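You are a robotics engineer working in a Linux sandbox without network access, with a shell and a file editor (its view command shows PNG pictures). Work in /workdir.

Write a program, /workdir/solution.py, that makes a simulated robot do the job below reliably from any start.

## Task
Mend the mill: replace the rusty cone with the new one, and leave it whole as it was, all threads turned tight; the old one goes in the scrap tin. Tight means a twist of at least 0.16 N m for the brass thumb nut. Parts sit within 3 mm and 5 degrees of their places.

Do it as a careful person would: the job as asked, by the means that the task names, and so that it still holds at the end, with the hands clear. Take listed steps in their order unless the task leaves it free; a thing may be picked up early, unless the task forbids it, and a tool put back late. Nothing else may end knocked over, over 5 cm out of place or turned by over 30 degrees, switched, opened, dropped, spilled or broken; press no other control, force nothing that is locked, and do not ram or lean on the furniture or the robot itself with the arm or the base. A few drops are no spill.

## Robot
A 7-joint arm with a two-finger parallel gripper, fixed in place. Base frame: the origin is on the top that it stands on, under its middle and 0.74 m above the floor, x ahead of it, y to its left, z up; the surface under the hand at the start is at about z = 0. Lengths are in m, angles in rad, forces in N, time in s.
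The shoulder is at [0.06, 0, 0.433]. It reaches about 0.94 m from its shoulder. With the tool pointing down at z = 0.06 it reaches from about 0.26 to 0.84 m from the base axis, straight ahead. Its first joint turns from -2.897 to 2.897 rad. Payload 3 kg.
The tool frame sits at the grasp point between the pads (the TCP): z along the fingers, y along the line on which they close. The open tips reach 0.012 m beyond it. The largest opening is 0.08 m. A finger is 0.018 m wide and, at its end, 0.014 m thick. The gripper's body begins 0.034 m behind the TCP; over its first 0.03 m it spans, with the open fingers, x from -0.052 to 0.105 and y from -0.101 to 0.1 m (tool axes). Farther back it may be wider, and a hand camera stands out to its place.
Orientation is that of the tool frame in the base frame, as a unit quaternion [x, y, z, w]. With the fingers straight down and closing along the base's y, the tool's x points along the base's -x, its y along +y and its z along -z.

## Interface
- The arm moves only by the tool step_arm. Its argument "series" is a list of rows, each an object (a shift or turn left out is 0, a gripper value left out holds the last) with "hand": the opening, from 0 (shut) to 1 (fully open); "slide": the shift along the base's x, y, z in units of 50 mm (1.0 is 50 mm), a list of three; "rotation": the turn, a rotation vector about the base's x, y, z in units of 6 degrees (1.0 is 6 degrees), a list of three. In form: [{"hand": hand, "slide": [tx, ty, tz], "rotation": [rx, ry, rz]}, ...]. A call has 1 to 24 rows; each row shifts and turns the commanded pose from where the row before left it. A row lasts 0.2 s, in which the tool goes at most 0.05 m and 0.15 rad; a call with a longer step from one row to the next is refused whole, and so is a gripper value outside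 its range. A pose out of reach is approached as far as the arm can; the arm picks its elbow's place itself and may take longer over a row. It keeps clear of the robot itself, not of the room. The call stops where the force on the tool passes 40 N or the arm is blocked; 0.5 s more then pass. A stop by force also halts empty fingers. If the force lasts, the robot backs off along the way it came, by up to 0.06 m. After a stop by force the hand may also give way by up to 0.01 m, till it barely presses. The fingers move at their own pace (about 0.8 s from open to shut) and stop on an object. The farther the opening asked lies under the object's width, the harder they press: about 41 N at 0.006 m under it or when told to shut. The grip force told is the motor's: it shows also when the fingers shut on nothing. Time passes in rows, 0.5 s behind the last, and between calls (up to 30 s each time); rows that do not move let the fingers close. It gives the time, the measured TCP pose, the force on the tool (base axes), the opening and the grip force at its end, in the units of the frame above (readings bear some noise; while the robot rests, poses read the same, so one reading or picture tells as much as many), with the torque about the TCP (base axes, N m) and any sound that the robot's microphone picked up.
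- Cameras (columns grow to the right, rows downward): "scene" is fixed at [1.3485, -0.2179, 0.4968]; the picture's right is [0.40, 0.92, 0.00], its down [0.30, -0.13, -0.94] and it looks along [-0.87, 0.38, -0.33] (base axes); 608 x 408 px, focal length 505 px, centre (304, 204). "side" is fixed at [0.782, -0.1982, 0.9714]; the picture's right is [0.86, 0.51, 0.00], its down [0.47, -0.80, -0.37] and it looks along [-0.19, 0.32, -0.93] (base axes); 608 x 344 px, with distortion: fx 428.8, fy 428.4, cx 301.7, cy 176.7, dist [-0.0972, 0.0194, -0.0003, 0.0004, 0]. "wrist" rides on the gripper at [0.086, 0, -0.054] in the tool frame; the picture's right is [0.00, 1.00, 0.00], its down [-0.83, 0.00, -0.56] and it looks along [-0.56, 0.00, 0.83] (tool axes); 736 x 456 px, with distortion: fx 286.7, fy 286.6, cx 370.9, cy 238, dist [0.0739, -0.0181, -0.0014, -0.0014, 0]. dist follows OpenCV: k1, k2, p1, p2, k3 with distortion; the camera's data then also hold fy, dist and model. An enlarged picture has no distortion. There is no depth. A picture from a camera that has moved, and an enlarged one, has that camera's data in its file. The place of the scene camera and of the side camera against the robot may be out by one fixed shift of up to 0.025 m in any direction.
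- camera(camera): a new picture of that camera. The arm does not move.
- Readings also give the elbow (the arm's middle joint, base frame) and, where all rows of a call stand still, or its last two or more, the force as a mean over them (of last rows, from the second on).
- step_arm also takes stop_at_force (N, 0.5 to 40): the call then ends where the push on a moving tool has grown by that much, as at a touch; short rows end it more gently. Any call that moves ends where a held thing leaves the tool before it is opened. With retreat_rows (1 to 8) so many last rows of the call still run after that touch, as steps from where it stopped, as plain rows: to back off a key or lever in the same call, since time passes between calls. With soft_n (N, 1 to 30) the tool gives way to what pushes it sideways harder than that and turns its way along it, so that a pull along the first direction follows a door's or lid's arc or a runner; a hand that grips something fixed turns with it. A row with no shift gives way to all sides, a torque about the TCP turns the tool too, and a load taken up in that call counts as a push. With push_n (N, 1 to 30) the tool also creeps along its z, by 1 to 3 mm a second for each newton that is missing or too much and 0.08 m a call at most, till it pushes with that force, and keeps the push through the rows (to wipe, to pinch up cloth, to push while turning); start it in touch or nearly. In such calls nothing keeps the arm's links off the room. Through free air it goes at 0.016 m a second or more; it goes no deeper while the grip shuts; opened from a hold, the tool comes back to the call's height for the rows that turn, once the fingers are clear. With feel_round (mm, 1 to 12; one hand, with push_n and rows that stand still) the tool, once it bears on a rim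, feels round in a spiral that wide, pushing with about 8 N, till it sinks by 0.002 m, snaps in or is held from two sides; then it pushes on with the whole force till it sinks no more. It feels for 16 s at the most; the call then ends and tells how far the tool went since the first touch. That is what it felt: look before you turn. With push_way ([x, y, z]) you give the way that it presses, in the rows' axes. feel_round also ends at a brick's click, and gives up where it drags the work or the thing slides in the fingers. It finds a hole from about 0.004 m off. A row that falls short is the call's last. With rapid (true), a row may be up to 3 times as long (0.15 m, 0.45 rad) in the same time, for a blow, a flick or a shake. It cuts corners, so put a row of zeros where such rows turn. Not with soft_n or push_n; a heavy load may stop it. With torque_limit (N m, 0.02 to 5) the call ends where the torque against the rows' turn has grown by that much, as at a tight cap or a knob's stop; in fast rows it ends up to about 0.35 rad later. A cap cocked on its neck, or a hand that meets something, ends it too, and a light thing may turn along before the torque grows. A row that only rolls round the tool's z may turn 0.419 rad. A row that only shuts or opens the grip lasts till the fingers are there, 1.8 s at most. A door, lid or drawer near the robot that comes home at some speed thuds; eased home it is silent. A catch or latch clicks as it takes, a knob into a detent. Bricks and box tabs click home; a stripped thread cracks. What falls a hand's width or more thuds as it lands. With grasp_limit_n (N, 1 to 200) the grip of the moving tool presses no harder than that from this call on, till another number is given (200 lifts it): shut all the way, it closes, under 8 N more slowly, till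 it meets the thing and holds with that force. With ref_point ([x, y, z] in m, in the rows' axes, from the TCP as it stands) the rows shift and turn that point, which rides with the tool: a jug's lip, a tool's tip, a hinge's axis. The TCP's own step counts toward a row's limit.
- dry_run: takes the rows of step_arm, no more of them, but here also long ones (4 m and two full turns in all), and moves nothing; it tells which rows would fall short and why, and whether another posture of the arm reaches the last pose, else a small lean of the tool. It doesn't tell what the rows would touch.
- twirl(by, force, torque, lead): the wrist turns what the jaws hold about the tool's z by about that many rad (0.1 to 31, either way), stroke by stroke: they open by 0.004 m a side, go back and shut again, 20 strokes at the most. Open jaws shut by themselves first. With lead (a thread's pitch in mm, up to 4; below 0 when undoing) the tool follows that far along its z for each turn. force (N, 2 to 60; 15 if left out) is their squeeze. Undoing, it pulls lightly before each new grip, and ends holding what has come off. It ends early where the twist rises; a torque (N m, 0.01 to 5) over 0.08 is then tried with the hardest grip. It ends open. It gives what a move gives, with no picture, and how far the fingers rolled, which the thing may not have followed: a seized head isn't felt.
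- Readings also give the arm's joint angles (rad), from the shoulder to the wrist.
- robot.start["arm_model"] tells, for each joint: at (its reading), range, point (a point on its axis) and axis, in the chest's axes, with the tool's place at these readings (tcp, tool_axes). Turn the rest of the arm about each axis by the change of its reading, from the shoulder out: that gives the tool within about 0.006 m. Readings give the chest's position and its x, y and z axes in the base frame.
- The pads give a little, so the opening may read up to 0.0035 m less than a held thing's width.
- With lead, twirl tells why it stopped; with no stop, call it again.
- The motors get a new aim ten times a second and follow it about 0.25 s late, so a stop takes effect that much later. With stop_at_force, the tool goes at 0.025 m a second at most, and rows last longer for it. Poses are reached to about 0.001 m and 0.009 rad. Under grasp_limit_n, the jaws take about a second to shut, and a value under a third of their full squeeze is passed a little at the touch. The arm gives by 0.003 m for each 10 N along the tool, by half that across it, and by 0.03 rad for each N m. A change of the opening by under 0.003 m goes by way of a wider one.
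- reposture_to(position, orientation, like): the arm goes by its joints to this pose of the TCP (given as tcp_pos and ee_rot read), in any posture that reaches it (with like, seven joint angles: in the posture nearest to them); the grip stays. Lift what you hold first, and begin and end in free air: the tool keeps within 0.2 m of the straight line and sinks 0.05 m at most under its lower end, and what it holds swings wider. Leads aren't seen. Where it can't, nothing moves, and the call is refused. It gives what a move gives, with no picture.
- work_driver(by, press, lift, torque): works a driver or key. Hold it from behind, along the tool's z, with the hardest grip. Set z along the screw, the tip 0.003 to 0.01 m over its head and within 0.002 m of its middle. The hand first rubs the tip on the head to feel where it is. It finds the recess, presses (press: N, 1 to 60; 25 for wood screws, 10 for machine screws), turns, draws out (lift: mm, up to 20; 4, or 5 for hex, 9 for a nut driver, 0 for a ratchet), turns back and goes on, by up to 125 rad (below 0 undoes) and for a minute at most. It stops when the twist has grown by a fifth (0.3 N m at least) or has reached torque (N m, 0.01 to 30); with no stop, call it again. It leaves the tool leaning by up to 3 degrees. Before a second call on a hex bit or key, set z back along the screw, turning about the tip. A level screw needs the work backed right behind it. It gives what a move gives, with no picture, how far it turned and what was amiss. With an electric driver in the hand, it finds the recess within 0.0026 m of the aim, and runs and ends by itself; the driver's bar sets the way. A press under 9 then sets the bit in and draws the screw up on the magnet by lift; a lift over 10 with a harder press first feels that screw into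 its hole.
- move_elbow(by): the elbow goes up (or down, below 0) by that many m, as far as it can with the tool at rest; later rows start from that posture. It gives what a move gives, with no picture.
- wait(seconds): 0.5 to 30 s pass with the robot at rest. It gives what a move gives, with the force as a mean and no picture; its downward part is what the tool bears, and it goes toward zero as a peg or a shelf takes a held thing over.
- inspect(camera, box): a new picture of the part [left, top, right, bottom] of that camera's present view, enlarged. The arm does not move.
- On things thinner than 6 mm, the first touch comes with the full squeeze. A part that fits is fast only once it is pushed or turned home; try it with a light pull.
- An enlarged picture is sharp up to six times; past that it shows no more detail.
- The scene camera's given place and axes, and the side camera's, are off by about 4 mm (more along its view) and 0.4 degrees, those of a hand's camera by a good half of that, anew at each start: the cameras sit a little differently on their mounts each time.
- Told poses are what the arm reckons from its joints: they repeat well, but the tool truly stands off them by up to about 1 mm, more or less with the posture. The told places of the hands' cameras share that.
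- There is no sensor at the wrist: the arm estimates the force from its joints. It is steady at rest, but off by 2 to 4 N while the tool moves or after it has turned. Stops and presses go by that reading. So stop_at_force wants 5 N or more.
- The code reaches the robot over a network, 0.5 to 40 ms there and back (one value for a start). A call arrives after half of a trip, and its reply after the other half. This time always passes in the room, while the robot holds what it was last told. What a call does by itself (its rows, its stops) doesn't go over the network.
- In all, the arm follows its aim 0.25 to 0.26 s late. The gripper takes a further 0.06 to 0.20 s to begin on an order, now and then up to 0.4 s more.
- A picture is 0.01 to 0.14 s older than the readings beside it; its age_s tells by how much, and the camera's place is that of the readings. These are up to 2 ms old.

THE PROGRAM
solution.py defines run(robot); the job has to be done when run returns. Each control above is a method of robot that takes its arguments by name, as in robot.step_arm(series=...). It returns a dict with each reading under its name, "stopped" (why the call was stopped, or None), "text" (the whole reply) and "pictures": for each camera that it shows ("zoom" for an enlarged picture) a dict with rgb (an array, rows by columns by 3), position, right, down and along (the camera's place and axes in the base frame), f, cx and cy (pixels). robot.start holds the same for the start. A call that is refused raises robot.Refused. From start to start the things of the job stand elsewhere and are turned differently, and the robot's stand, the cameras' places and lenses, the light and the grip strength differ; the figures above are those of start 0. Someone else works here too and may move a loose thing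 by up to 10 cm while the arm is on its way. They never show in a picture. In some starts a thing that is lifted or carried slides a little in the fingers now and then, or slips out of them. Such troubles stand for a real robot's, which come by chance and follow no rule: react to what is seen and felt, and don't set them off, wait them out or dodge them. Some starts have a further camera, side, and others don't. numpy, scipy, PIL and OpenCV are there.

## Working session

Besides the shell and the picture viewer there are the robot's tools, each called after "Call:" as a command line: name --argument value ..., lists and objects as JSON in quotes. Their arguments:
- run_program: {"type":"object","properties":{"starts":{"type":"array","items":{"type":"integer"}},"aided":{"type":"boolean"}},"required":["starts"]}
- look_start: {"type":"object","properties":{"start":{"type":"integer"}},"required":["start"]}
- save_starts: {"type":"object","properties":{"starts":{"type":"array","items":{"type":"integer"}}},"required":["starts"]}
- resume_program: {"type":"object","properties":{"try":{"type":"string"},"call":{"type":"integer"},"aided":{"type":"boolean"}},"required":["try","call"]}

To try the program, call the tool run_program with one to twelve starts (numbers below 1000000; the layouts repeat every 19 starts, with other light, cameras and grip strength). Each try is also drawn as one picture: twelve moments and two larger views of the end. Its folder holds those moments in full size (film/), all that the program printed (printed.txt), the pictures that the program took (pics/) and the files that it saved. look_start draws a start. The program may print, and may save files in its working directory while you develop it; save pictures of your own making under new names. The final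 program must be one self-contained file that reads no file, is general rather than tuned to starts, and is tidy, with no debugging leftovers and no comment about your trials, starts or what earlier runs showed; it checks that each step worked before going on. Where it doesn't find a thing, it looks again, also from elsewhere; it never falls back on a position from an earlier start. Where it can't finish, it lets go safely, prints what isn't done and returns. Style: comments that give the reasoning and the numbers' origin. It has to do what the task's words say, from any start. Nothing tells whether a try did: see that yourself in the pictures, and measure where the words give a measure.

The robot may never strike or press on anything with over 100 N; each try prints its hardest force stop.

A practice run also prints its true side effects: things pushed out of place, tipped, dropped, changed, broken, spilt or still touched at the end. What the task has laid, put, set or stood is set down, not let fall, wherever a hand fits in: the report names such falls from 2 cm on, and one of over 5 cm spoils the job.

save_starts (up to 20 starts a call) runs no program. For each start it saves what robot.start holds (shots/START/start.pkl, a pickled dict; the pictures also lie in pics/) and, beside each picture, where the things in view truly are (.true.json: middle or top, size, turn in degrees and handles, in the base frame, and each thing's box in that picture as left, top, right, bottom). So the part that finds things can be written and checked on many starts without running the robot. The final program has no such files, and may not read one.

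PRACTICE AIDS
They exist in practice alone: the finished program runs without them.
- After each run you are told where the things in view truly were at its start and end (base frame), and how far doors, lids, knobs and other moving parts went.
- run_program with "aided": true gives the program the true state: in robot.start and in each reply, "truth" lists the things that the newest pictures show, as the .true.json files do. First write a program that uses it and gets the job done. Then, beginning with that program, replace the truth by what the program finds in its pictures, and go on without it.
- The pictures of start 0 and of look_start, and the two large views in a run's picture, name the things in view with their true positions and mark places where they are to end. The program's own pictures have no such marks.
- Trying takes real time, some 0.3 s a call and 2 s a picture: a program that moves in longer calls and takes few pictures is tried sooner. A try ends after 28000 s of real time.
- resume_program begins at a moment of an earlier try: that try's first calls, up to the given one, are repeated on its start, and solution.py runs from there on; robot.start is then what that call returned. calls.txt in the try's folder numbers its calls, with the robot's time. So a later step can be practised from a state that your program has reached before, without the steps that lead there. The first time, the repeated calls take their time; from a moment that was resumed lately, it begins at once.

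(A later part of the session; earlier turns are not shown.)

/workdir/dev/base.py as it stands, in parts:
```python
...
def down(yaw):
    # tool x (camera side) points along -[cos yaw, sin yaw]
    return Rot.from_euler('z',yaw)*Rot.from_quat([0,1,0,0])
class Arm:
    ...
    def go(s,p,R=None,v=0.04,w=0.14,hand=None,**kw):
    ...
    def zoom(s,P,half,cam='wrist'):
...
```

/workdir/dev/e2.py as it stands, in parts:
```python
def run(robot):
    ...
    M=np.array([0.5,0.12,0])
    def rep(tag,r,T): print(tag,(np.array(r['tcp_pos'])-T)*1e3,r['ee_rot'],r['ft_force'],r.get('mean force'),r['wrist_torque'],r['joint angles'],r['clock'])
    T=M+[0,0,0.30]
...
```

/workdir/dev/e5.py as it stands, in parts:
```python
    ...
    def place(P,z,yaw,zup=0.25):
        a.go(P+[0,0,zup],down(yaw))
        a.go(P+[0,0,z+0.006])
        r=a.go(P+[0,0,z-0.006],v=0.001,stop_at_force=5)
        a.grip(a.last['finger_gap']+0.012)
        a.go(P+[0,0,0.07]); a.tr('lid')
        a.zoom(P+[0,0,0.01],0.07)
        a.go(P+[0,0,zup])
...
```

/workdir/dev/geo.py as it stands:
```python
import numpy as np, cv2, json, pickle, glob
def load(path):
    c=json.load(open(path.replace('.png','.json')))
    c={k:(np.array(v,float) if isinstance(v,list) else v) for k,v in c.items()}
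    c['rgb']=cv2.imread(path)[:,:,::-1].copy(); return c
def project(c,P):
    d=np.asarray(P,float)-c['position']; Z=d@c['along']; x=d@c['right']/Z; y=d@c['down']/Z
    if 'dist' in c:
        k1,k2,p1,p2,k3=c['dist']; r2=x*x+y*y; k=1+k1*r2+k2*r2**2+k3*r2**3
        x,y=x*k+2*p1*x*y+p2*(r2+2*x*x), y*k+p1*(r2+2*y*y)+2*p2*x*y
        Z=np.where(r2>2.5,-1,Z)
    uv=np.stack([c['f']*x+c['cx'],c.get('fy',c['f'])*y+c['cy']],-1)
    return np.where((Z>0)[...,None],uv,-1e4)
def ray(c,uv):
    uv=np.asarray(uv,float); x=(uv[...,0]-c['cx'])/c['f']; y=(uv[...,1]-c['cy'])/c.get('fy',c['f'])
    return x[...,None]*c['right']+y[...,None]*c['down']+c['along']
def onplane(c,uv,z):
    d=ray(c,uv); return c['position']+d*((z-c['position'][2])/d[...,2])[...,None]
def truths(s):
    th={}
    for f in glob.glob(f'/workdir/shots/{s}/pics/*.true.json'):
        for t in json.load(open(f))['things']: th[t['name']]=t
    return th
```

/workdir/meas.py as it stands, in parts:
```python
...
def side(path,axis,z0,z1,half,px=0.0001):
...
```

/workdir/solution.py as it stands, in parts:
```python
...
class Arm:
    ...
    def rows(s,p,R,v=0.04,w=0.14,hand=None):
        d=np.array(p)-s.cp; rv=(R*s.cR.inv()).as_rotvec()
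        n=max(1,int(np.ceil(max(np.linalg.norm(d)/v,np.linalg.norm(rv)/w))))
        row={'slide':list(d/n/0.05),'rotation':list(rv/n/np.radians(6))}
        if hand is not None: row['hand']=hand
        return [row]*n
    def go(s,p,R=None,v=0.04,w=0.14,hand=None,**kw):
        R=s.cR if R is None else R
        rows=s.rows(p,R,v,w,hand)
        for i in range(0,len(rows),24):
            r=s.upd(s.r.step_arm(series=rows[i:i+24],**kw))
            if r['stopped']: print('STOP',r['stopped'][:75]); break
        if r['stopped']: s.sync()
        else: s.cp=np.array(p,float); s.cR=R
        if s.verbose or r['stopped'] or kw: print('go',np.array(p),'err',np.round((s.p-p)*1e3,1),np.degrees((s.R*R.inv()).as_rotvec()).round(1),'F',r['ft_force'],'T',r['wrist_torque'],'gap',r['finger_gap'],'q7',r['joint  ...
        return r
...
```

```bash
cd /workdir; python3 - <<'E'
import pickle,numpy as np
for s in range(19):
    st=pickle.load(open(f'shots/{s}/start.pkl','rb')); w=st['pictures']['wrist']; sc=st['pictures']['scene']
    from scipy.spatial.transform import Rotation as Rot
    R=Rot.from_quat(st['ee_rot']).as_matrix()
    print(s,st['chest position'],st['chest axes'][0],st['arm_model']['point'][0],st['joint angles'],'cam',(R.T@(w['position']-st['tcp_pos'])).round(4),(R.T@w['along']).round(3),w['f'],w['cx'],w['cy'],w['rgb'].shape[:2],sc['rgb'].shape[:2],'dist' in sc)
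E
cat > dev/e9.py <<'E'
def run(robot):
    a=Arm(robot)
    c=robot.start['pictures']['scene']
    P=c['position']+0.75*c['along']; P[2]=0.40; v=P-c['position']; yaw=np.arctan2(v[1],v[0])
    for y in (yaw+np.pi/2,yaw):
        a.go(P,down(y),hand=0.3); print(a.p,a.R.as_quat(),y)
        a.zoom(P+[0,0,0.1],0.14,'scene')
E
cat dev/base.py dev/e9.py > solution.py
```

```text
0 [-0.0, -0.0, 0.433] [1.0, 0.0, 0.0] [0.06, 0.0, 0.0] [0.0, -0.248, -0.049, 2.354, -0.014, 1.035, -0.04] cam [ 0.0854  0.0004 -0.0544] [-0.563 -0.001  0.827] 286.7 370.9 238.0 (456, 736) (408, 608) False
1 [0.0001, 0.0, 0.4328] [1.0, -0.0004, 0.0] [0.06, 0.0, 0.0] [0.346, -0.34, 0.051, 2.351, 0.019, 1.131, 0.386] cam [ 0.0851  0.     -0.0546] [-0.561 -0.     0.828] 286.7 370.9 238.0 (456, 736) (408, 608) False
2 [-0.0002, -0.0002, 0.433] [1.0, -0.0004, 0.0] [0.06, 0.0, 0.0] [0.92, -0.396, 0.031, 2.545, 0.014, 0.991, 0.942] cam [ 0.0855 -0.0006 -0.0546] [-0.562 -0.001  0.827] 286.7 370.9 238.0 (456, 736) (408, 608) False
3 [-0.0001, -0.0, 0.433] [1.0, 0.0002, 0.0] [0.06, 0.0, 0.0] [0.34, -0.503, -0.044, 2.543, -0.024, 1.101, 0.312] cam [ 0.085   0.0001 -0.0543] [-0.561  0.     0.828] 286.7 370.9 238.0 (456, 736) (408, 608) False
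4 [-0.0001, 0.0001, 0.4328] [1.0, -0.0004, 0.0] [0.06, 0.0, 0.0] [0.005, -0.332, -0.012, 2.512, -0.005, 0.962, -0.005] cam [ 0.0856  0.0007 -0.0543] [-0.562 -0.     0.827] 286.7 370.9 238.0 (456, 736) (408, 608) False
5 [0.0, 0.0003, 0.4329] [1.0, 0.0002, 0.0] [0.06, 0.0, 0.0] [0.492, -0.255, 0.042, 2.426, 0.014, 0.97, 0.525] cam [ 0.0856 -0.0008 -0.0543] [-0.563  0.     0.827] 286.7 370.9 238.0 (456, 736) (408, 608) False
6 [0.0001, -0.0001, 0.433] [1.0, 0.0004, 0.0] [0.06, 0.0, 0.0] [-0.759, -0.108, -0.002, 2.332, 0.0, 0.92, -0.761] cam [ 0.0862  0.0001 -0.0543] [-0.562 -0.002  0.827] 286.7 370.9 238.0 (456, 736) (408, 608) False
7 [0.0, -0.0, 0.433] [1.0, 0.0, 0.0] [0.06, 0.0, 0.0] [1.04, -0.112, 0.066, 2.201, 0.009, 1.052, 1.103] cam [ 0.0859 -0.0003 -0.0543] [-0.562 -0.     0.827] 286.7 370.9 238.0 (456, 736) (408, 608) False
8 [-0.0001, 0.0001, 0.4329] [1.0, 0.0, 0.0] [0.06, 0.0, 0.0] [-0.045, -0.44, -0.668, 2.361, -0.293, 1.15, -0.543] cam [ 0.0856  0.0005 -0.0546] [-0.562 -0.002  0.827] 286.7 370.9 238.0 (456, 736) (408, 608) False
9 [-0.0001, -0.0001, 0.4329] [1.0, -0.0004, 0.0] [0.06, 0.0, 0.0] [0.119, -0.309, -0.639, 2.274, -0.202, 1.126, -0.407] cam [ 0.0859  0.0006 -0.0546] [-0.562  0.     0.828] 286.7 370.9 238.0 (456, 736) (408, 608) False
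10 [-0.0001, 0.0001, 0.433] [1.0, 0.0, 0.0] [0.06, 0.0, 0.0] [-1.223, -0.337, -0.003, 2.564, -0.002, 0.916, -1.225] cam [ 0.0851  0.0001 -0.0545] [-0.562  0.     0.827] 286.7 370.9 238.0 (456, 736) (408, 608) False
11 [0.0002, 0.0001, 0.4331] [1.0, -0.0004, 0.0] [0.06, 0.0, 0.0] [-0.133, -0.347, -0.281, 2.477, -0.113, 1.002, -0.335] cam [ 0.0859 -0.0006 -0.0542] [-0.563  0.     0.826] 286.7 370.9 238.0 (456, 736) (408, 608) False
12 [-0.0, 0.0001, 0.433] [1.0, 0.0002, 0.0] [0.06, 0.0, 0.0] [1.018, -0.44, 0.026, 2.445, 0.012, 1.136, 1.035] cam [ 0.0855  0.0008 -0.0544] [-0.563  0.001  0.827] 286.7 370.9 238.0 (456, 736) (408, 608) False
13 [-0.0001, 0.0001, 0.433] [1.0, 0.0002, 0.0] [0.06, 0.0, 0.0] [0.463, -0.286, 0.035, 2.519, 0.012, 0.911, 0.487] cam [ 0.0858  0.0003 -0.0545] [-0.561  0.001  0.828] 286.7 370.9 238.0 (456, 736) (408, 608) False
14 [0.0002, 0.0, 0.4329] [1.0, 0.0002, 0.0] [0.06, 0.0, 0.0] [1.185, -0.564, 0.024, 2.627, 0.014, 1.079, 1.197] cam [ 0.0862  0.0002 -0.0544] [-0.563 -0.     0.827] 286.7 370.9 238.0 (456, 736) (408, 608) False
15 [0.0002, 0.0002, 0.4329] [1.0, 0.0002, 0.0] [0.06, 0.0, 0.0] [1.36, -0.424, 0.023, 2.44, 0.01, 1.124, 1.375] cam [ 0.0851  0.0003 -0.0544] [-0.563  0.     0.827] 286.7 370.9 238.0 (456, 736) (408, 608) False
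16 [-0.0001, -0.0, 0.433] [1.0, 0.0002, 0.0] [0.06, 0.0, 0.0] [1.248, -0.173, 0.056, 2.208, 0.01, 1.107, 1.299] cam [ 0.085  -0.0002 -0.0542] [-0.563 -0.001  0.827] 286.7 370.9 238.0 (456, 736) (408, 608) False
17 [-0.0001, -0.0, 0.4332] [1.0, 0.0002, 0.0] [0.06, 0.0, 0.0] [0.637, -0.29, 0.033, 2.482, 0.012, 0.951, 0.661] cam [ 0.0855  0.0002 -0.0547] [-0.562  0.001  0.827] 286.7 370.9 238.0 (456, 736) (408, 608) False
18 [0.0, 0.0001, 0.433] [1.0, 0.0, 0.0] [0.06, 0.0, 0.0] [0.925, -0.218, 0.888, 2.246, 0.195, 1.044, 1.702] cam [ 0.0851  0.0002 -0.0543] [-0.562  0.003  0.827] 286.7 370.9 238.0 (456, 736) (408, 608) False
```

Call:
run_program --starts '[2]' --aided true

```text
start 2: the program ran to its end; ended at 7 s after 4 calls; force stops 0; side effects: none; picture: runs/011_start2/film.png
truly, at the start (base frame, m): new cone middle [0.648, 0.04, 0.045], turned 80.0 degrees; brass hopper middle [0.5, 0.12, 0.117], turned 0.0 degrees; hopper lid middle [0.5, 0.12, 0.146], turned 0.0 degrees; mill crank middle [0.535, 0.12, 0.176], turned 0.0 degrees; brass thumb nut middle [0.5, 0.12, 0.182], turned 0.0 degrees; scrap top [0.711, 0.179, 0.004], turned 83.0 degrees; poppy mill leaflet middle [0.496, 0.46, 0.133], turned -1.0 degrees
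truly, at the end (base frame, m): new cone middle [0.648, 0.04, 0.045], turned 80.0 degrees; brass hopper middle [0.5, 0.12, 0.117], turned 0.0 degrees; hopper lid middle [0.5, 0.12, 0.146], turned 0.0 degrees; mill crank middle [0.535, 0.12, 0.176], turned 0.0 degrees; brass thumb nut middle [0.5, 0.12, 0.182], turned 0.0 degrees; scrap top [0.711, 0.179, 0.004], turned 83.0 degrees
[0.4986 0.0259 0.4001] [ 0.9135 -0.4068 -0.003   0.001 ] 2.3006190565751914
[0.4989 0.0255 0.3997] [-0.3562  0.9344  0.001   0.    ] 0.7298227297802949
```

```bash
cd /workdir; python3 - <<'E'
from meas import *
fs=sorted(glob.glob('runs/011_start2/pics/*zoom.png'))
ims=[side(f,(0.4987,0.0257),0.37,0.67,0.13,0.00035) for f in fs]
cv2.imwrite('m.png',np.hstack(ims)[:,:,::-1])
E
```

```text
(no output)
```

View /workdir/m.png

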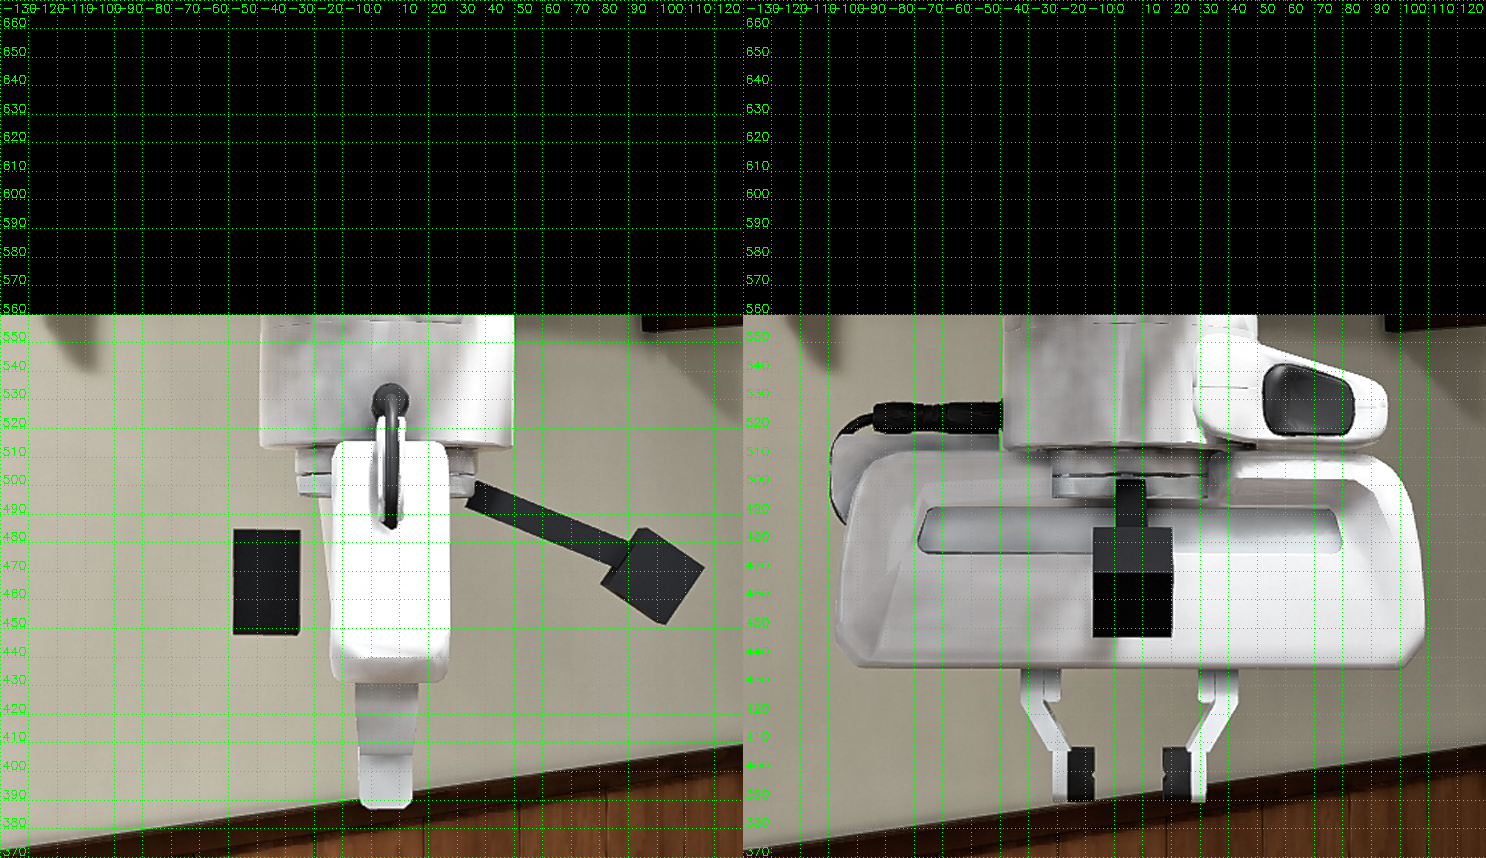

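```bash
cd /workdir; mkdir -p src; cat > src/a_head.py <<'E'
import cv2
import numpy as np
from scipy import ndimage
from scipy.optimize import least_squares
from scipy.spatial.transform import Rotation

UP = np.array([0.0, 0.0, 1.0])
deg = np.radians


class Trouble(Exception):
    """A step could not be done; the text says which."""


class Dropped(Trouble):
    """The held part has left the fingers."""


def say(*words):
    print(*words, flush=True)


def wrap(angle, period=2 * np.pi):
    return (angle + period / 2) % period - period / 2


def heading(angle):
    return np.array([np.cos(angle), np.sin(angle), 0.0])


def at(xy, z):
    return np.array([xy[0], xy[1], z], float)


def turn(vector):
    return cv2.Rodrigues(np.asarray(vector, float))[0]


def turn_of(matrix):
    return Rotation.from_matrix(matrix).as_rotvec()


def hand_axes(yaw, lean=0.0):
    """Tool axes: fingers down, the camera looking along `yaw`; a lean above 0 raises the camera's side."""
    return turn([0, 0, yaw]) @ turn([0, lean, 0]) @ np.diag([-1.0, 1.0, -1.0])
E
cat > src/b_arm.py <<'E'


# ---------------------------------------------------------------------------------------------
# The arm
# ---------------------------------------------------------------------------------------------

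class Kinematics:
    """The arm's own model, used to judge reach and to keep the elbow up."""

    def __init__(self, start):
        model = start["arm_model"]
        origin, axes = np.array(start["chest position"]), np.array(start["chest axes"]).T
        self.zero = np.array(model["at"])
        self.low, self.high = np.array(model["range"]).T
        self.points = origin + np.array(model["point"]) @ axes.T
        self.axes = np.array(model["axis"]) @ axes.T
        self.axes /= np.linalg.norm(self.axes, axis=1)[:, None]
        self.tcp = origin + axes @ model["tcp"]
        self.tool = axes @ np.array(model["tool_axes"]).T
        self.shoulder = self.points[0]

    def bearing(self, p):
        return np.arctan2(p[1] - self.shoulder[1], p[0] - self.shoulder[0])

    def forward(self, q):
        """TCP, tool axes, and each joint's point and axis at the joint angles q."""
        R, t, points, axes = np.eye(3), np.zeros(3), [], []
        for point, axis, angle in zip(self.points, self.axes, q - self.zero):
            points.append(R @ point + t)
            axes.append(R @ axis)
            step = turn(axis * angle)
            t = t + R @ (point - step @ point)
            R = R @ step
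        return R @ self.tcp + t, R @ self.tool, np.array(points), np.array(axes)

    def posture(self, p, yaw, lean=0.0):
        """Elbow-up joint angles for a pose, or None. `yaw` counts whole turns: the last joint follows it."""
        goal, bearing = hand_axes(yaw, lean), self.bearing(p)
        roll = bearing - yaw
        q = np.array([bearing, 0.3, 0.0, 2.1, -lean * np.sin(roll), 0.7 + 0.7 * lean * np.cos(roll), roll])
        stiff = np.array([1.0, 1.0, 0.15, 1.0, 0.7, 1.0, 1.0])      # the third joint swings the elbow out
        for _ in range(40):
            tcp, axes, points, joints = self.forward(q)
            error = np.r_[p - tcp, 0.3 * cv2.Rodrigues(goal @ axes.T)[0].ravel()]
            if np.abs(error).max() < 3e-4:
                return q if self.margin(q) > 0.1 else None
            J = np.vstack([np.cross(joints, tcp - points).T, 0.3 * joints.T]) * stiff
            step = stiff * (J.T @ np.linalg.solve(J @ J.T + 2e-4 * np.eye(6), error))
            q = q + step * min(1.0, 0.4 / np.abs(step).max())
        return None

    def margin(self, q):
        """Least distance of a joint from its stop; an almost straight elbow (0.5 rad) counts as one."""
        return min((q - self.low).min(), (self.high - q).min(), q[3] - 0.5)


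class Arm:
    """Moves to absolute poses. The robot takes shifts of its commanded pose, so that is tracked here."""

    def __init__(self, robot):
        self.robot, self.kin = robot, Kinematics(robot.start)
        self.holding = None
        self.read(robot.start)
        self.sync()

    def read(self, reply):
        self.reply = reply
        self.p = np.array(reply["tcp_pos"])
        self.R = Rotation.from_quat(reply["ee_rot"]).as_matrix()
        self.q = np.array(reply["joint angles"])
        self.gap = reply["finger_gap"]
        self.force = np.array(reply.get("mean force", reply["ft_force"]))
        return reply

    def sync(self):
        """Take the measured pose for the commanded one, as the robot does after a stop."""
        self.aim, self.aim_R = self.p.copy(), self.R
        guess = self.q[0] + self.q[2] * np.cos(self.q[1]) - self.q[6]
        self.yaw = guess + wrap(np.arctan2(-self.R[0, 1], self.R[1, 1]) - guess)
        self.lean = np.arctan2(self.R[2, 0], -self.R[2, 2])

    def send(self, poses, **options):
        """Run through the poses (place, axes), a row each. True if the last one was reached."""
        rows = []
        for p, R in poses:
            rows.append({"slide": ((p - self.aim) / 0.05).tolist(),
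                         "rotation": (turn_of(R @ self.aim_R.T) / deg(6)).tolist()})
            self.aim, self.aim_R = p, R
        stopped = False
        for first in range(0, len(rows), 24):
            reply = self.read(self.robot.step_arm(series=rows[first:first + 24], **options))
            stopped = bool(reply["stopped"]) or "out of reach" in reply["text"]
            if stopped:
                break
        off = np.linalg.norm(self.p - self.aim) > 0.004 or np.linalg.norm(turn_of(self.R @ self.aim_R.T)) > 0.04
        if stopped or off:
            self.sync()
        self.check_hold()
        return not (stopped or off)

    def check_hold(self):
        # The thinnest thing held is the hopper's rim, which reads 4 mm.
        if self.holding and (self.gap < 0.002 or "left the tool" in (self.reply["stopped"] or "")):
            name, self.holding = self.holding, None
            raise Dropped(name)

    def line(self, p, yaw=None, lean=None, speed=0.15, eased=True, **options):
        """One straight move; eased moves start and end gently. True if it arrived."""
        p = np.array(p, float)
        start, end = np.r_[self.aim, self.yaw, self.lean], np.r_[p, self.yaw, self.lean]
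        end[3:] = [old if new is None else new for old, new in zip(end[3:], (yaw, lean))]
        way = end - start
        # A row lasts 0.2 s and may turn 0.15 rad; an eased move peaks at pi / 2 of its mean pace.
        rows = max(np.linalg.norm(way[:3]) / min(0.2 * speed, 0.03), np.linalg.norm(way[3:]) / 0.085, 1)
        share = np.linspace(0, 1, int(np.ceil(rows)) + 1)[1:]
        if eased:
            share = (1 - np.cos(np.pi * share)) / 2
        steps = start + share[:, None] * way
        self.yaw, self.lean = end[3:]
        return self.send([(s[:3], hand_axes(s[3], s[4])) for s in steps], **options)

    def move(self, p, yaw=None, lean=None, speed=0.15):
        """A straight move through free air, which has to arrive."""
        yaw, lean = self.yaw if yaw is None else yaw, self.lean if lean is None else lean
        for _ in range(3):
            if self.line(p, yaw, lean, speed):
                return
            if "force" in (self.reply["stopped"] or ""):
                raise Trouble("the hand met something on its way")
            if self.p[2] > 0.24:
                self.raise_elbow(0.0)
        raise Trouble("the arm cannot reach %s" % np.round(p, 3))

    def raise_elbow(self, slack=0.6):
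        """The arm lets its elbow wander near joint stops; bring it back up, the hand staying in place."""
        q = self.kin.posture(self.aim, self.yaw, self.lean)
        if q is None or np.abs(q - self.q).max() <= slack:
            return
        yaw, lean, aim = self.yaw, self.lean, self.aim
        try:
            self.read(self.robot.reposture_to(position=aim.tolist(), like=q.tolist(),
                                              orientation=Rotation.from_matrix(hand_axes(yaw, lean)).as_quat().tolist()))
        except self.robot.Refused:
            return
        self.sync()
        self.check_hold()
        self.line(aim, yaw, lean)

    def settle(self, p, tolerance=0.0004):
        """Friction leaves the TCP up to 1 mm off its aim; nudge it till it is near enough sideways."""
        p = np.array(p, float)
        for _ in range(5):
            error = p - self.p
            if np.linalg.norm(error[:2]) < tolerance and abs(error[2]) < 0.001:
                break
            self.aim = p - 0.6 * error
            self.send([(p, self.aim_R)])

    def touch(self, z, force=5.0, speed=0.005):
        """Down to z or to a touch; True at a touch. At 5 mm/s the 0.25 s lag of a stop costs about 1 mm."""
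        return not self.line(at(self.aim, z), speed=speed, eased=False, stop_at_force=force)

    def roll(self, angle, rise=0.0, pace=0.4, **options):
        """Turn the upright hand about its own axis, in rows of `pace` rad."""
        share = np.linspace(0, 1, int(np.ceil(abs(angle) / pace)) + 1)[1:]
        poses = [(self.aim + UP * rise * s, turn(UP * angle * s) @ self.aim_R) for s in share]
        self.yaw += angle
        return self.send(poses, **options)

    def fingers(self, gap, squeeze=200):
        self.holding = None
        self.read(self.robot.step_arm(series=[{"hand": float(np.clip(gap / 0.08, 0, 1))}], grasp_limit_n=squeeze))
        return self.gap
E
cat > dev/dbg.py <<'E'


import pickle, time
np.set_printoptions(precision=4, suppress=True, linewidth=170)
def tr(arm, *names):
    for t in arm.reply.get('truth', []):
        if any(n in t['name'] for n in names): print('   TRUE', t['name'], t.get('centre'), t['yaw'], t.get('tilt'), t.get('foot_top_z'))
def tru(arm, name):
    for t in arm.reply['truth']:
        if t['name'] == name: return t
def st(arm, tag=''):
    r = arm.reply
    print('%-10s' % tag, arm.p, 'yaw %.1f' % np.degrees(arm.yaw), 'F', r['ft_force'], 'T', r['wrist_torque'], 'gap', r['finger_gap'], 'q', np.round(arm.q, 1), 't', r['clock'], (r['stopped'] or '')[:60])
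E
cat > dev/e10.py <<'E'
def run(robot):
    a=Arm(robot); t0=time.time()
    T={t['name']:t for t in robot.start['truth']}
    M=at(T['brass hopper']['centre'],0); Y=deg(T['brass hopper']['yaw']); F=turn(UP*Y)
    C=at(T['new cone']['centre'],0); S=at(T['scrap']['top'],0)
    def over(P,yaw,lean=0,z=0.26):
        a.move(at(a.aim,max(z,a.aim[2]) if a.aim[2]<z else a.aim[2]),speed=0.08); a.move(at(P,z),yaw,lean); a.raise_elbow()
    def pick(P,z,gap,name):
        a.fingers(gap); a.move(at(P,z+0.02)); a.move(at(P,z),speed=0.03); a.settle(at(P,z)); a.fingers(0); a.holding=name; st(a,'pick '+name)
    def put(P,z,gap):
        a.move(at(P,z+0.007),speed=0.1); a.touch(z-0.005); st(a,'put'); a.fingers(gap)
    b=a.kin.bearing(M)
    over(M,b-1.3); a.fingers(0.04); a.move(at(M,0.1875)); a.settle(at(M,0.1875))
    for k in range(14):
        a.fingers(0,30)
        if k==0:
            for j in range(8): a.roll(0.03); st(a,'break')
            a.roll(deg(240)-0.24,0.0008)
        else: a.roll(deg(240),0.00083)
        z=a.p[2]
        if k>=7:
            a.line(a.aim+UP*0.003,speed=0.01); st(a,'pull')
            if a.p[2]>z+0.002: break
            a.line(a.aim-UP*0.003)
        a.fingers(0.038); a.roll(-deg(240)); st(a,'stroke'); tr(a,'nut')
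    a.holding='nut'
    print('real',time.time()-t0)
    PN=M+F@[0.03,-0.18,0]; PC=M+F@[-0.14,-0.19,0]; PL=M+F@[-0.17,-0.07,0]; PH=M+F@[-0.18,0.05,0]
    over(PN,Y+np.pi/2); put(PN,0.014,0.045); PN=a.p.copy()
    over(M,Y); pick(M,0.171,0.045,'crank'); over(PC,Y); put(PC,0.014,0.045); PC=a.p.copy()
    over(M,Y); pick(M,0.159,0.045,'lid'); over(PL,Y); put(PL,0.025,0.045); PL=a.p.copy()
    G=M+F@[0,-0.0425,0]; over(G,Y,deg(45)); pick(G,0.1405,0.016,'hopper')
    PH=PH+F@[-0.0425,0,0]; over(PH,Y-1.3,deg(45)); put(PH,0.0475,0.016); PH=a.p.copy()
    over(M,Y); pick(M,0.171,0.03,'cone'); over(S,Y,z=0.29); put(S,0.092,0.03)
    cy=Y+wrap(deg(T['new cone']['yaw'])-Y,np.pi/2)
    over(C,cy); pick(C,0.088,0.03,'cone'); over(M,Y,z=0.29); a.move(at(M,0.277)); a.settle(at(M,0.277)); tr(a,'new cone')
    a.touch(0.262,6); st(a,'cone in'); a.touch(0.178,10,0.025); st(a,'cone dn'); a.touch(0.165); st(a,'cone seat'); a.fingers(0.03); tr(a,'new cone')
    over(PH,Y-1.3,deg(45)); pick(PH,0.0475,0.016,'hopper'); over(G,Y,deg(45)); tr(a,'brass hopper'); a.move(at(G,0.24)); a.touch(0.15,8,0.025); st(a,'hop dn'); a.touch(0.134); st(a,'hop seat'); a.fingers(0.016); tr(a,'brass hopper')
    over(PL,Y); pick(PL,0.025,0.045,'lid'); over(M,Y); a.move(at(M,0.2)); a.settle(at(M,0.2)); tr(a,'lid'); a.touch(0.166,6,0.01); st(a,'lid dn'); a.touch(0.152); st(a,'lid seat'); a.fingers(0.045); tr(a,'lid','new cone')
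    over(PC,Y); pick(PC,0.0145,0.045,'crank'); over(M,Y); a.move(at(M,0.192)); a.settle(at(M,0.192)); tr(a,'crank'); a.touch(0.165); st(a,'crank seat'); a.fingers(0.045); tr(a,'crank','new cone')
    over(PN,Y+np.pi/2); pick(PN,0.0145,0.045,'nut'); over(M,b+2.8); a.move(at(M,0.204)); a.settle(at(M,0.204)); tr(a,'nut'); a.touch(0.19); st(a,'nut on'); tr(a,'nut')
    print('real',time.time()-t0)
E
cat src/a_head.py src/b_arm.py dev/dbg.py dev/e10.py > solution.py
```

```text
(no output)
```

Call:
run_program --starts '[1]' --aided true

```text
start 1: the program ran to its end; ended at 355 s after 200 calls; force stops 0; side effects: pm nut is still touched; picture: runs/012_start1/film.png
truly, at the start (base frame, m): new cone middle [0.686, 0.104, 0.045], turned 143.0 degrees; brass hopper middle [0.5, 0.12, 0.117], turned 0.0 degrees; hopper lid middle [0.5, 0.12, 0.146], turned 0.0 degrees; mill crank middle [0.535, 0.12, 0.176], turned 0.0 degrees; brass thumb nut middle [0.5, 0.12, 0.182], turned 0.0 degrees; scrap top [0.748, 0.241, 0.004], turned 4.0 degrees; poppy mill leaflet middle [0.383, 0.38, 0.133], turned 8.0 degrees
truly, at the end (base frame, m): new cone middle [0.5, 0.12, 0.128], turned -180.0 degrees; brass hopper middle [0.499, 0.119, 0.117], turned 4.0 degrees; hopper lid middle [0.5, 0.12, 0.146], turned 0.0 degrees; mill crank middle [0.535, 0.12, 0.176], turned 0.0 degrees; brass thumb nut middle [0.5, 0.12, 0.19], turned -5.0 degrees; rusty cone middle [0.748, 0.241, 0.049], turned 0.0 degrees; scrap top [0.748, 0.241, 0.004], turned 4.0 degrees; poppy mill leaflet middle [0.383, 0.38, 0.133], turned 8.0 degrees; scrap tin middle [0.748, 0.241, 0.015], turned 4.0 degrees
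, 0.02] gap 0.013 q [ 0.2  0.3  0.1  2.5 -0.1  0.3  0.3] t 241.4 stopped in row 11: the force on the tool changed by as much 
   TRUE new cone [0.5, 0.12, 0.128] 180.0 0 [0.083, 0.173]
pick hopper [0.2772 0.1707 0.0476] yaw -74.5 F [0.7, -0.4, -1.0] T [0.08, 0.07, 0.02] gap 0.0039 q [-1.7 -0.9  2.4  2.7  2.   1.5  0. ] t 254.4 
   TRUE brass hopper [0.499, 0.119, 0.236] 4.0 0 [0.212, 0.26]
hop dn     [0.5003 0.0775 0.1502] yaw 0.0 F [-0.6, -1.0, -3.0] T [0.04, 0.02, 0.01] gap 0.0039 q [-2.2 -0.9  2.3  1.9  0.6  1.5 -0.3] t 266.3 
hop seat   [0.5007 0.0773 0.1407] yaw 0.3 F [0.7, 1.4, 0.9] T [-0.08, 0.03, 0.06] gap 0.0039 q [-2.2 -0.9  2.3  1.9  0.6  1.5 -0.3] t 269.2 stopped in row 12: the force on the tool changed by as much 
   TRUE brass hopper [0.499, 0.119, 0.117] 4.0 0 [0.093, 0.14]
pick lid   [0.3305 0.0498 0.0248] yaw 0.0 F [-0.5, 2.0, 0.3] T [-0.24, -0.12, 0.09] gap 0.0293 q [-1.7 -1.   2.4  2.7  2.1  0.7 -1.1] t 283.7 
   TRUE hopper lid [0.5, 0.12, 0.187] 0.0 0 [0.175, 0.199]
lid dn     [0.5006 0.1195 0.1662] yaw 0.0 F [1.7, -0.4, -2.7] T [-0.09, 0.2, 0.04] gap 0.0293 q [ 0.1  0.3  0.2  2.5 -0.1  0.3  0.4] t 298.2 
lid seat   [0.5006 0.1202 0.1589] yaw 0.1 F [-2.2, 1.2, -0.9] T [-0.01, -0.24, 0.03] gap 0.0293 q [ 0.1  0.3  0.2  2.5 -0.2  0.3  0.4] t 301.1 stopped in row 12: the force on the tool changed by as much 
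   TRUE new cone [0.5, 0.12, 0.128] 180.0 0 [0.083, 0.173]
   TRUE hopper lid [0.5, 0.12, 0.146] 0.0 0 [0.134, 0.157]
pick crank [ 0.36   -0.0701  0.0143] yaw 0.0 F [-1.5, 1.6, 0.0] T [-0.13, -0.16, 0.03] gap 0.0291 q [-0.3  0.7  0.1  2.7  0.1 -0.3 -0.3] t 314.9 
   TRUE mill crank [0.535, 0.12, 0.196] 0.0 0 [0.177, 0.215]
crank seat [0.4999 0.1202 0.1722] yaw -0.0 F [-0.6, 0.5, 0.7] T [-0.1, 0.01, 0.15] gap 0.0291 q [ 0.1  0.3  0.1  2.5 -0.1  0.3  0.3] t 326.8 stopped in row 22: the force on the tool changed by as much 
   TRUE new cone [0.5, 0.12, 0.128] -180.0 0 [0.083, 0.173]
   TRUE mill crank [0.535, 0.12, 0.176] 0.0 3 [0.154, 0.197]
pick nut   [ 0.5304 -0.0597  0.0144] yaw 90.0 F [0.5, -1.5, 0.7] T [0.39, 0.23, 0.11] gap 0.0286 q [-0.1  0.8 -0.   2.3 -0.   0.1 -1.7] t 343.2 
   TRUE brass thumb nut [0.501, 0.12, 0.197] -5.0 0 [0.189, 0.206]
nut on     [0.4994 0.12   0.1962] yaw 175.5 F [-0.7, 0.9, 0.2] T [-0.17, -0.1, 0.01] gap 0.0286 q [ 0.   0.2  0.2  2.5 -0.1  0.4 -2.7] t 355.1 stopped in row 9: the force on the tool changed by as much a
   TRUE brass thumb nut [0.5, 0.12, 0.19] -5.0 0 [0.182, 0.198]
real 232.63400530815125
```

```bash
cd /workdir; d=$(ls -d runs/* | tail -1); head -48 $d/printed.txt | cut -c1-170; tail -1 $d/calls.txt
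```

```text
break      [0.4998 0.1206 0.1878] yaw -57.5 F [-0.2, 2.2, -0.4] T [-0.18, -0.14, -0.28] gap 0.0286 q [ 0.2  0.2  0.1  2.5 -0.   0.4  1.3] t 11.6 
break      [0.4998 0.1206 0.1878] yaw -55.8 F [-0.4, 2.1, 0.5] T [-0.11, -0.23, -0.21] gap 0.0286 q [ 0.2  0.2  0.1  2.5 -0.   0.4  1.3] t 12.3 
break      [0.4998 0.1206 0.1878] yaw -54.1 F [-1.0, 1.5, 0.9] T [-0.12, -0.29, -0.21] gap 0.0286 q [ 0.2  0.2  0.1  2.5 -0.1  0.4  1.3] t 13.0 
break      [0.4998 0.1206 0.1878] yaw -52.3 F [-1.6, 1.5, 1.1] T [-0.2, -0.26, -0.22] gap 0.0286 q [ 0.2  0.2  0.1  2.5 -0.1  0.4  1.2] t 13.8 
break      [0.4998 0.1205 0.1878] yaw -50.6 F [-1.9, 1.8, 0.7] T [-0.26, -0.3, -0.21] gap 0.0286 q [ 0.2  0.2  0.1  2.5 -0.1  0.4  1.2] t 14.5 
break      [0.4998 0.1205 0.1878] yaw -48.9 F [-2.3, 1.5, 0.5] T [-0.2, -0.33, -0.23] gap 0.0286 q [ 0.2  0.2  0.1  2.5 -0.1  0.4  1.2] t 15.2 
break      [0.4998 0.1205 0.1878] yaw -47.2 F [-1.5, 2.2, 0.7] T [-0.23, -0.28, -0.2] gap 0.0286 q [ 0.2  0.2  0.1  2.5 -0.1  0.4  1.1] t 15.9 
break      [0.4997 0.1205 0.1878] yaw -45.5 F [-1.9, 2.4, 1.0] T [-0.23, -0.27, -0.19] gap 0.0286 q [ 0.2  0.2  0.1  2.5 -0.1  0.4  1.1] t 16.7 
stroke     [0.4992 0.1202 0.1883] yaw -59.2 F [-0.9, 1.4, -0.2] T [-0.14, -0.24, -0.04] gap 0.0376 q [ 0.2  0.2  0.   2.5 -0.   0.4  1.3] t 22.8 
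   TRUE brass thumb nut [0.5, 0.12, 0.183] -120.0 0 [0.175, 0.191]
stroke     [0.4998 0.12   0.1892] yaw -59.2 F [-1.6, 1.2, 0.4] T [-0.06, -0.29, 0.02] gap 0.0378 q [ 0.2  0.2  0.   2.5 -0.   0.4  1.3] t 31.4 
   TRUE brass thumb nut [0.5, 0.12, 0.184] 121.0 0 [0.176, 0.192]
stroke     [0.5    0.1203 0.1906] yaw -59.2 F [-1.7, 1.9, 0.7] T [-0.13, -0.33, 0.02] gap 0.0376 q [ 0.2  0.2  0.   2.5 -0.   0.4  1.3] t 39.4 
   TRUE brass thumb nut [0.5, 0.12, 0.185] 1.0 0 [0.177, 0.193]
stroke     [0.4995 0.1203 0.1919] yaw -59.2 F [-2.3, 3.4, -0.2] T [-0.4, -0.4, -0.06] gap 0.0378 q [ 0.2  0.2  0.   2.5 -0.   0.4  1.3] t 47.4 
   TRUE brass thumb nut [0.5, 0.12, 0.185] -119.0 0 [0.177, 0.193]
stroke     [0.5    0.1204 0.1928] yaw -59.2 F [-0.4, 0.7, 0.0] T [-0.04, -0.18, 0.06] gap 0.0378 q [ 0.2  0.2  0.   2.5 -0.   0.4  1.3] t 55.7 
   TRUE brass thumb nut [0.5, 0.12, 0.186] 122.0 0 [0.178, 0.194]
stroke     [0.4989 0.1202 0.1939] yaw -59.2 F [-0.6, 2.4, -0.7] T [-0.28, -0.19, -0.07] gap 0.0376 q [ 0.2  0.2  0.   2.6 -0.   0.4  1.3] t 63.9 
   TRUE brass thumb nut [0.5, 0.12, 0.187] 2.0 0 [0.179, 0.195]
stroke     [0.4994 0.1199 0.1954] yaw -59.2 F [-0.4, 2.5, -1.3] T [-0.29, -0.07, -0.03] gap 0.0378 q [ 0.2  0.2  0.   2.5 -0.   0.4  1.3] t 72.3 
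   TRUE brass thumb nut [0.5, 0.12, 0.188] -119.0 0 [0.18, 0.196]
pull       [0.5005 0.1201 0.1967] yaw 180.8 F [2.1, -2.8, -4.5] T [0.33, -0.12, 0.34] gap 0.0288 q [-0.5  0.3  0.7  2.5 -0.5  0.4 -2.6] t 77.6 
stroke     [0.4995 0.1199 0.1965] yaw -59.2 F [-0.4, 2.4, -0.7] T [-0.18, -0.09, -0.02] gap 0.0378 q [ 0.2  0.2  0.1  2.5 -0.   0.4  1.3] t 82.2 
   TRUE brass thumb nut [0.5, 0.12, 0.189] 121.0 0 [0.181, 0.197]
pull       [0.5    0.1203 0.1997] yaw 180.8 F [-4.2, -1.4, 0.4] T [0.5, -0.09, 0.25] gap 0.0288 q [-0.5  0.3  0.7  2.5 -0.4  0.4 -2.6] t 87.5 
real 62.62857270240784
put        [ 0.5305 -0.06    0.0158] yaw 89.9 F [-1.1, -1.6, 0.5] T [0.16, -0.09, 0.0] gap 0.0288 q [-0.1  0.8  0.   2.3 -0.   0.1 -1.7] t 100.8 stopped in row 8: the for
pick crank [0.4999 0.1203 0.1707] yaw 0.0 F [0.9, 1.6, -0.8] T [-0.3, -0.17, -0.07] gap 0.0291 q [ 0.1  0.3  0.2  2.5 -0.1  0.3  0.3] t 114.3 
put        [ 0.3601 -0.0696  0.0123] yaw 0.1 F [-0.8, 0.5, -0.1] T [-0.01, 0.0, 0.03] gap 0.0291 q [-0.3  0.8  0.1  2.7  0.1 -0.4 -0.3] t 123.9 stopped in row 12: the for
pick lid   [0.5    0.1196 0.1584] yaw 0.0 F [-1.1, 1.3, 1.6] T [-0.17, -0.04, 0.02] gap 0.0293 q [ 0.1  0.3  0.1  2.5 -0.1  0.3  0.3] t 136.9 
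put        [0.3302 0.0498 0.024 ] yaw -0.1 F [-0.2, -1.7, 0.5] T [0.1, -0.06, 0.02] gap 0.0293 q [-1.8 -0.9  2.5  2.6  2.   0.6 -1.2] t 146.9 stopped in row 9: the force 
pick hopper [0.4999 0.0776 0.1407] yaw 0.0 F [0.8, -2.1, 1.6] T [0.18, 0.0, -0.25] gap 0.004 q [0.1 0.7 0.  1.9 0.1 1.3 0.1] t 167.8 
put        [0.2772 0.1706 0.0476] yaw -74.7 F [-0.2, 0.6, 0.7] T [-0.2, 0.0, -0.03] gap 0.004 q [-1.7 -1.   2.3  2.7  2.1  1.5  0. ] t 179.5 stopped in row 9: the force o
pick cone  [0.5004 0.1203 0.1709] yaw 0.0 F [-1.0, -0.4, 2.1] T [-0.03, 0.09, 0.15] gap 0.013 q [ 0.1  0.3  0.1  2.5 -0.1  0.3  0.4] t 200.7 
put        [0.7483 0.2413 0.092 ] yaw -0.3 F [0.2, 1.1, -1.7] T [-0.07, -0.05, 0.08] gap 0.013 q [ 0.2  1.1  0.1  1.3 -0.2  0.8  0.4] t 210.8 stopped in row 12: the force
pick cone  [0.6868 0.1039 0.0886] yaw -37.0 F [0.3, 1.7, 0.9] T [-0.26, -0.04, -0.07] gap 0.013 q [ 0.2  0.8  0.   1.8 -0.   0.5  0.8] t 225.1 
   TRUE new cone [0.499, 0.12, 0.234] 180.0 0 [0.189, 0.279]
cone in    [0.5003 0.1197 0.2624] yaw 0.0 F [-0.1, 0.8, -1.8] T [0.0, -0.09, 0.05] gap 0.013 q [0.2 0.  0.1 2.5 0.  0.6 0.3] t 234.8 
cone dn    [0.5006 0.1195 0.1795] yaw 0.0 F [0.4, -0.2, -1.1] T [0.05, -0.08, -0.07] gap 0.013 q [ 0.2  0.3  0.1  2.5 -0.   0.4  0.3] t 238.7 
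cone seat  [0.5005 0.1197 0.1716] yaw -0.1 F [-0.2, 0.7, -1.4] T [0.04, 0.04, 0.02] gap 0.013 q [ 0.2  0.3  0.1  2.5 -0.1  0.3  0.3] t 241.4 stopped in row 11: the force 
   TRUE new cone [0.5, 0.12, 0.128] 180.0 0 [0.083, 0.173]
pick hopper [0.2772 0.1707 0.0476] yaw -74.5 F [0.7, -0.4, -1.0] T [0.08, 0.07, 0.02] gap 0.0039 q [-1.7 -0.9  2.4  2.7  2.   1.5  0. ] t 254.4 
   TRUE brass hopper [0.499, 0.119, 0.236] 4.0 0 [0.212, 0.26]
hop dn     [0.5003 0.0775 0.1502] yaw 0.0 F [-0.6, -1.0, -3.0] T [0.04, 0.02, 0.01] gap 0.0039 q [-2.2 -0.9  2.3  1.9  0.6  1.5 -0.3] t 266.3 
hop seat   [0.5007 0.0773 0.1407] yaw 0.3 F [0.7, 1.4, 0.9] T [-0.08, 0.03, 0.06] gap 0.0039 q [-2.2 -0.9  2.3  1.9  0.6  1.5 -0.3] t 269.2 stopped in row 12: the force o
   TRUE brass hopper [0.499, 0.119, 0.117] 4.0 0 [0.093, 0.14]
pick lid   [0.3305 0.0498 0.0248] yaw 0.0 F [-0.5, 2.0, 0.3] T [-0.24, -0.12, 0.09] gap 0.0293 q [-1.7 -1.   2.4  2.7  2.1  0.7 -1.1] t 283.7 
199 355.1 s step_arm
```

```bash
cd /workdir; ls src dev runs; tail -2 runs/012_start1/calls.txt; cat > dev/e11.py <<'E'
def run(robot):
    a=Arm(robot); t0=time.time()
    M=np.array([0.5,0.12,0]); st(a,'start'); b=a.kin.bearing(M)
    for k in range(12):
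        a.fingers(0,20)
        if k==0: a.line(a.aim-UP*0.001)
        ok=a.roll(-deg(240),-0.00083,pace=0.3,torque_limit=0.4); st(a,'in %d'%k); tr(a,'nut','crank')
        if not ok: print(a.reply['text']); break
        if k==0:
            a.line(a.aim+UP*0.003,speed=0.01); st(a,'pull'); a.line(a.aim-UP*0.003)
        a.fingers(0.038); a.roll(deg(240)); 
    print('real',time.time()-t0)
E
cat src/a_head.py src/b_arm.py dev/dbg.py dev/e11.py > solution.py
```

```text
dev:
base.py
dbg.py
e1.py
e10.py
e2.py
e3.py
e4.py
e5.py
e6.py
e7.py
e8.py
e9.py
geo.py

runs:
002_start2
003_start2
004_start2
005_start2
006_start2
007_start2
008_start2
009_start2
010_start2
011_start2
012_start1

src:
a_head.py
b_arm.py
198 352.7 s step_arm
199 355.1 s step_arm
```

Call:
resume_program --try "012_start1" --call 199 --aided true

```text
start 1: the program ran to its end; ended at 465 s after 51 calls; force stops 0; side effects: none; picture: runs/013_start1/film.png
truly, at the start (base frame, m): new cone middle [0.686, 0.104, 0.045], turned 143.0 degrees; brass hopper middle [0.5, 0.12, 0.117], turned 0.0 degrees; hopper lid middle [0.5, 0.12, 0.146], turned 0.0 degrees; mill crank middle [0.535, 0.12, 0.176], turned 0.0 degrees; brass thumb nut middle [0.5, 0.12, 0.182], turned 0.0 degrees; scrap top [0.748, 0.241, 0.004], turned 4.0 degrees; poppy mill leaflet middle [0.383, 0.38, 0.133], turned 8.0 degrees
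truly, at the end (base frame, m): new cone middle [0.5, 0.119, 0.128], turned -150.0 degrees; brass hopper middle [0.499, 0.119, 0.117], turned 4.0 degrees; hopper lid middle [0.5, 0.12, 0.146], turned 0.0 degrees; mill crank middle [0.531, 0.137, 0.176], turned 30.0 degrees; brass thumb nut middle [0.5, 0.12, 0.182], turned -5.0 degrees; rusty cone middle [0.748, 0.241, 0.049], turned 0.0 degrees; scrap top [0.748, 0.241, 0.004], turned 4.0 degrees; poppy mill leaflet middle [0.383, 0.38, 0.133], turned 8.0 degrees; scrap tin middle [0.748, 0.241, 0.015], turned 4.0 degrees
0 0 [0.179, 0.195]
in 3       [0.5003 0.1195 0.1904] yaw -64.4 F [4.7, 0.1, -2.1] T [-0.51, -0.16, -0.27] gap 0.0288 q [ 0.7  0.2 -0.4  2.5  0.2  0.4  1.2] t 387.6 
   TRUE mill crank [0.535, 0.12, 0.176] 0.0 3 [0.154, 0.197]
   TRUE brass thumb nut [0.5, 0.12, 0.186] 115.0 0 [0.178, 0.194]
in 4       [0.5003 0.1197 0.1889] yaw -64.4 F [6.2, 2.0, -1.2] T [-0.51, -0.13, -0.23] gap 0.0288 q [ 0.7  0.2 -0.4  2.5  0.2  0.4  1.2] t 396.1 
   TRUE mill crank [0.535, 0.12, 0.176] 0.0 3 [0.154, 0.197]
   TRUE brass thumb nut [0.5, 0.12, 0.185] -125.0 0 [0.177, 0.193]
in 5       [0.5002 0.1198 0.1877] yaw -64.4 F [2.8, 2.7, -0.7] T [-0.45, -0.25, -0.21] gap 0.0288 q [ 0.7  0.2 -0.4  2.5  0.2  0.4  1.2] t 404.6 
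   TRUE mill crank [0.535, 0.12, 0.176] 0.0 3 [0.154, 0.197]
   TRUE brass thumb nut [0.5, 0.12, 0.185] -5.0 0 [0.177, 0.193]
in 6       [0.5003 0.1197 0.1858] yaw -64.4 F [1.5, 3.4, 0.2] T [-0.56, -0.32, -0.3] gap 0.029 q [ 0.7  0.3 -0.4  2.5  0.3  0.4  1.2] t 413.4 
   TRUE mill crank [0.535, 0.119, 0.176] -1.0 3 [0.154, 0.197]
   TRUE brass thumb nut [0.5, 0.12, 0.184] 115.0 0 [0.176, 0.192]
in 7       [0.5002 0.1197 0.1852] yaw -64.4 F [2.8, 4.5, 1.4] T [-0.58, 0.05, -0.11] gap 0.029 q [ 0.7  0.3 -0.4  2.5  0.3  0.4  1.2] t 421.7 
   TRUE mill crank [0.535, 0.112, 0.176] -13.0 2 [0.155, 0.197]
   TRUE brass thumb nut [0.5, 0.12, 0.183] -124.0 0 [0.175, 0.191]
in 8       [0.5002 0.1199 0.1831] yaw -63.4 F [1.9, 3.3, -0.6] T [-0.54, -0.18, -0.12] gap 0.029 q [ 0.7  0.3 -0.4  2.5  0.3  0.4  1.2] t 430.2 
   TRUE mill crank [0.493, 0.154, 0.176] 101.0 3 [0.154, 0.197]
   TRUE brass thumb nut [0.5, 0.12, 0.182] -1.0 0 [0.174, 0.19]
in 9       [0.5004 0.12   0.182 ] yaw -63.4 F [2.9, 3.0, -1.1] T [-0.56, -0.19, -0.38] gap 0.0291 q [ 0.7  0.3 -0.4  2.5  0.3  0.4  1.2] t 439.8 
   TRUE mill crank [0.529, 0.099, 0.176] -34.0 3 [0.155, 0.197]
   TRUE brass thumb nut [0.5, 0.12, 0.182] -5.0 0 [0.174, 0.19]
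in 10      [0.5    0.1199 0.1807] yaw -63.4 F [3.0, 3.1, -2.3] T [-0.53, -0.18, -0.3] gap 0.029 q [ 0.7  0.3 -0.4  2.5  0.3  0.4  1.2] t 450.1 
   TRUE mill crank [0.466, 0.112, 0.176] -166.0 3 [0.155, 0.198]
   TRUE brass thumb nut [0.5, 0.12, 0.182] -5.0 0 [0.174, 0.19]
in 11      [0.5001 0.12   0.1792] yaw -63.4 F [2.8, 2.7, -2.0] T [-0.52, -0.22, -0.32] gap 0.0291 q [ 0.7  0.3 -0.4  2.5  0.3  0.4  1.2] t 460.9 
   TRUE mill crank [0.531, 0.136, 0.177] 29.0 1 [0.156, 0.197]
   TRUE brass thumb nut [0.5, 0.12, 0.182] -5.0 0 [0.174, 0.19]
real 79.15138411521912
```

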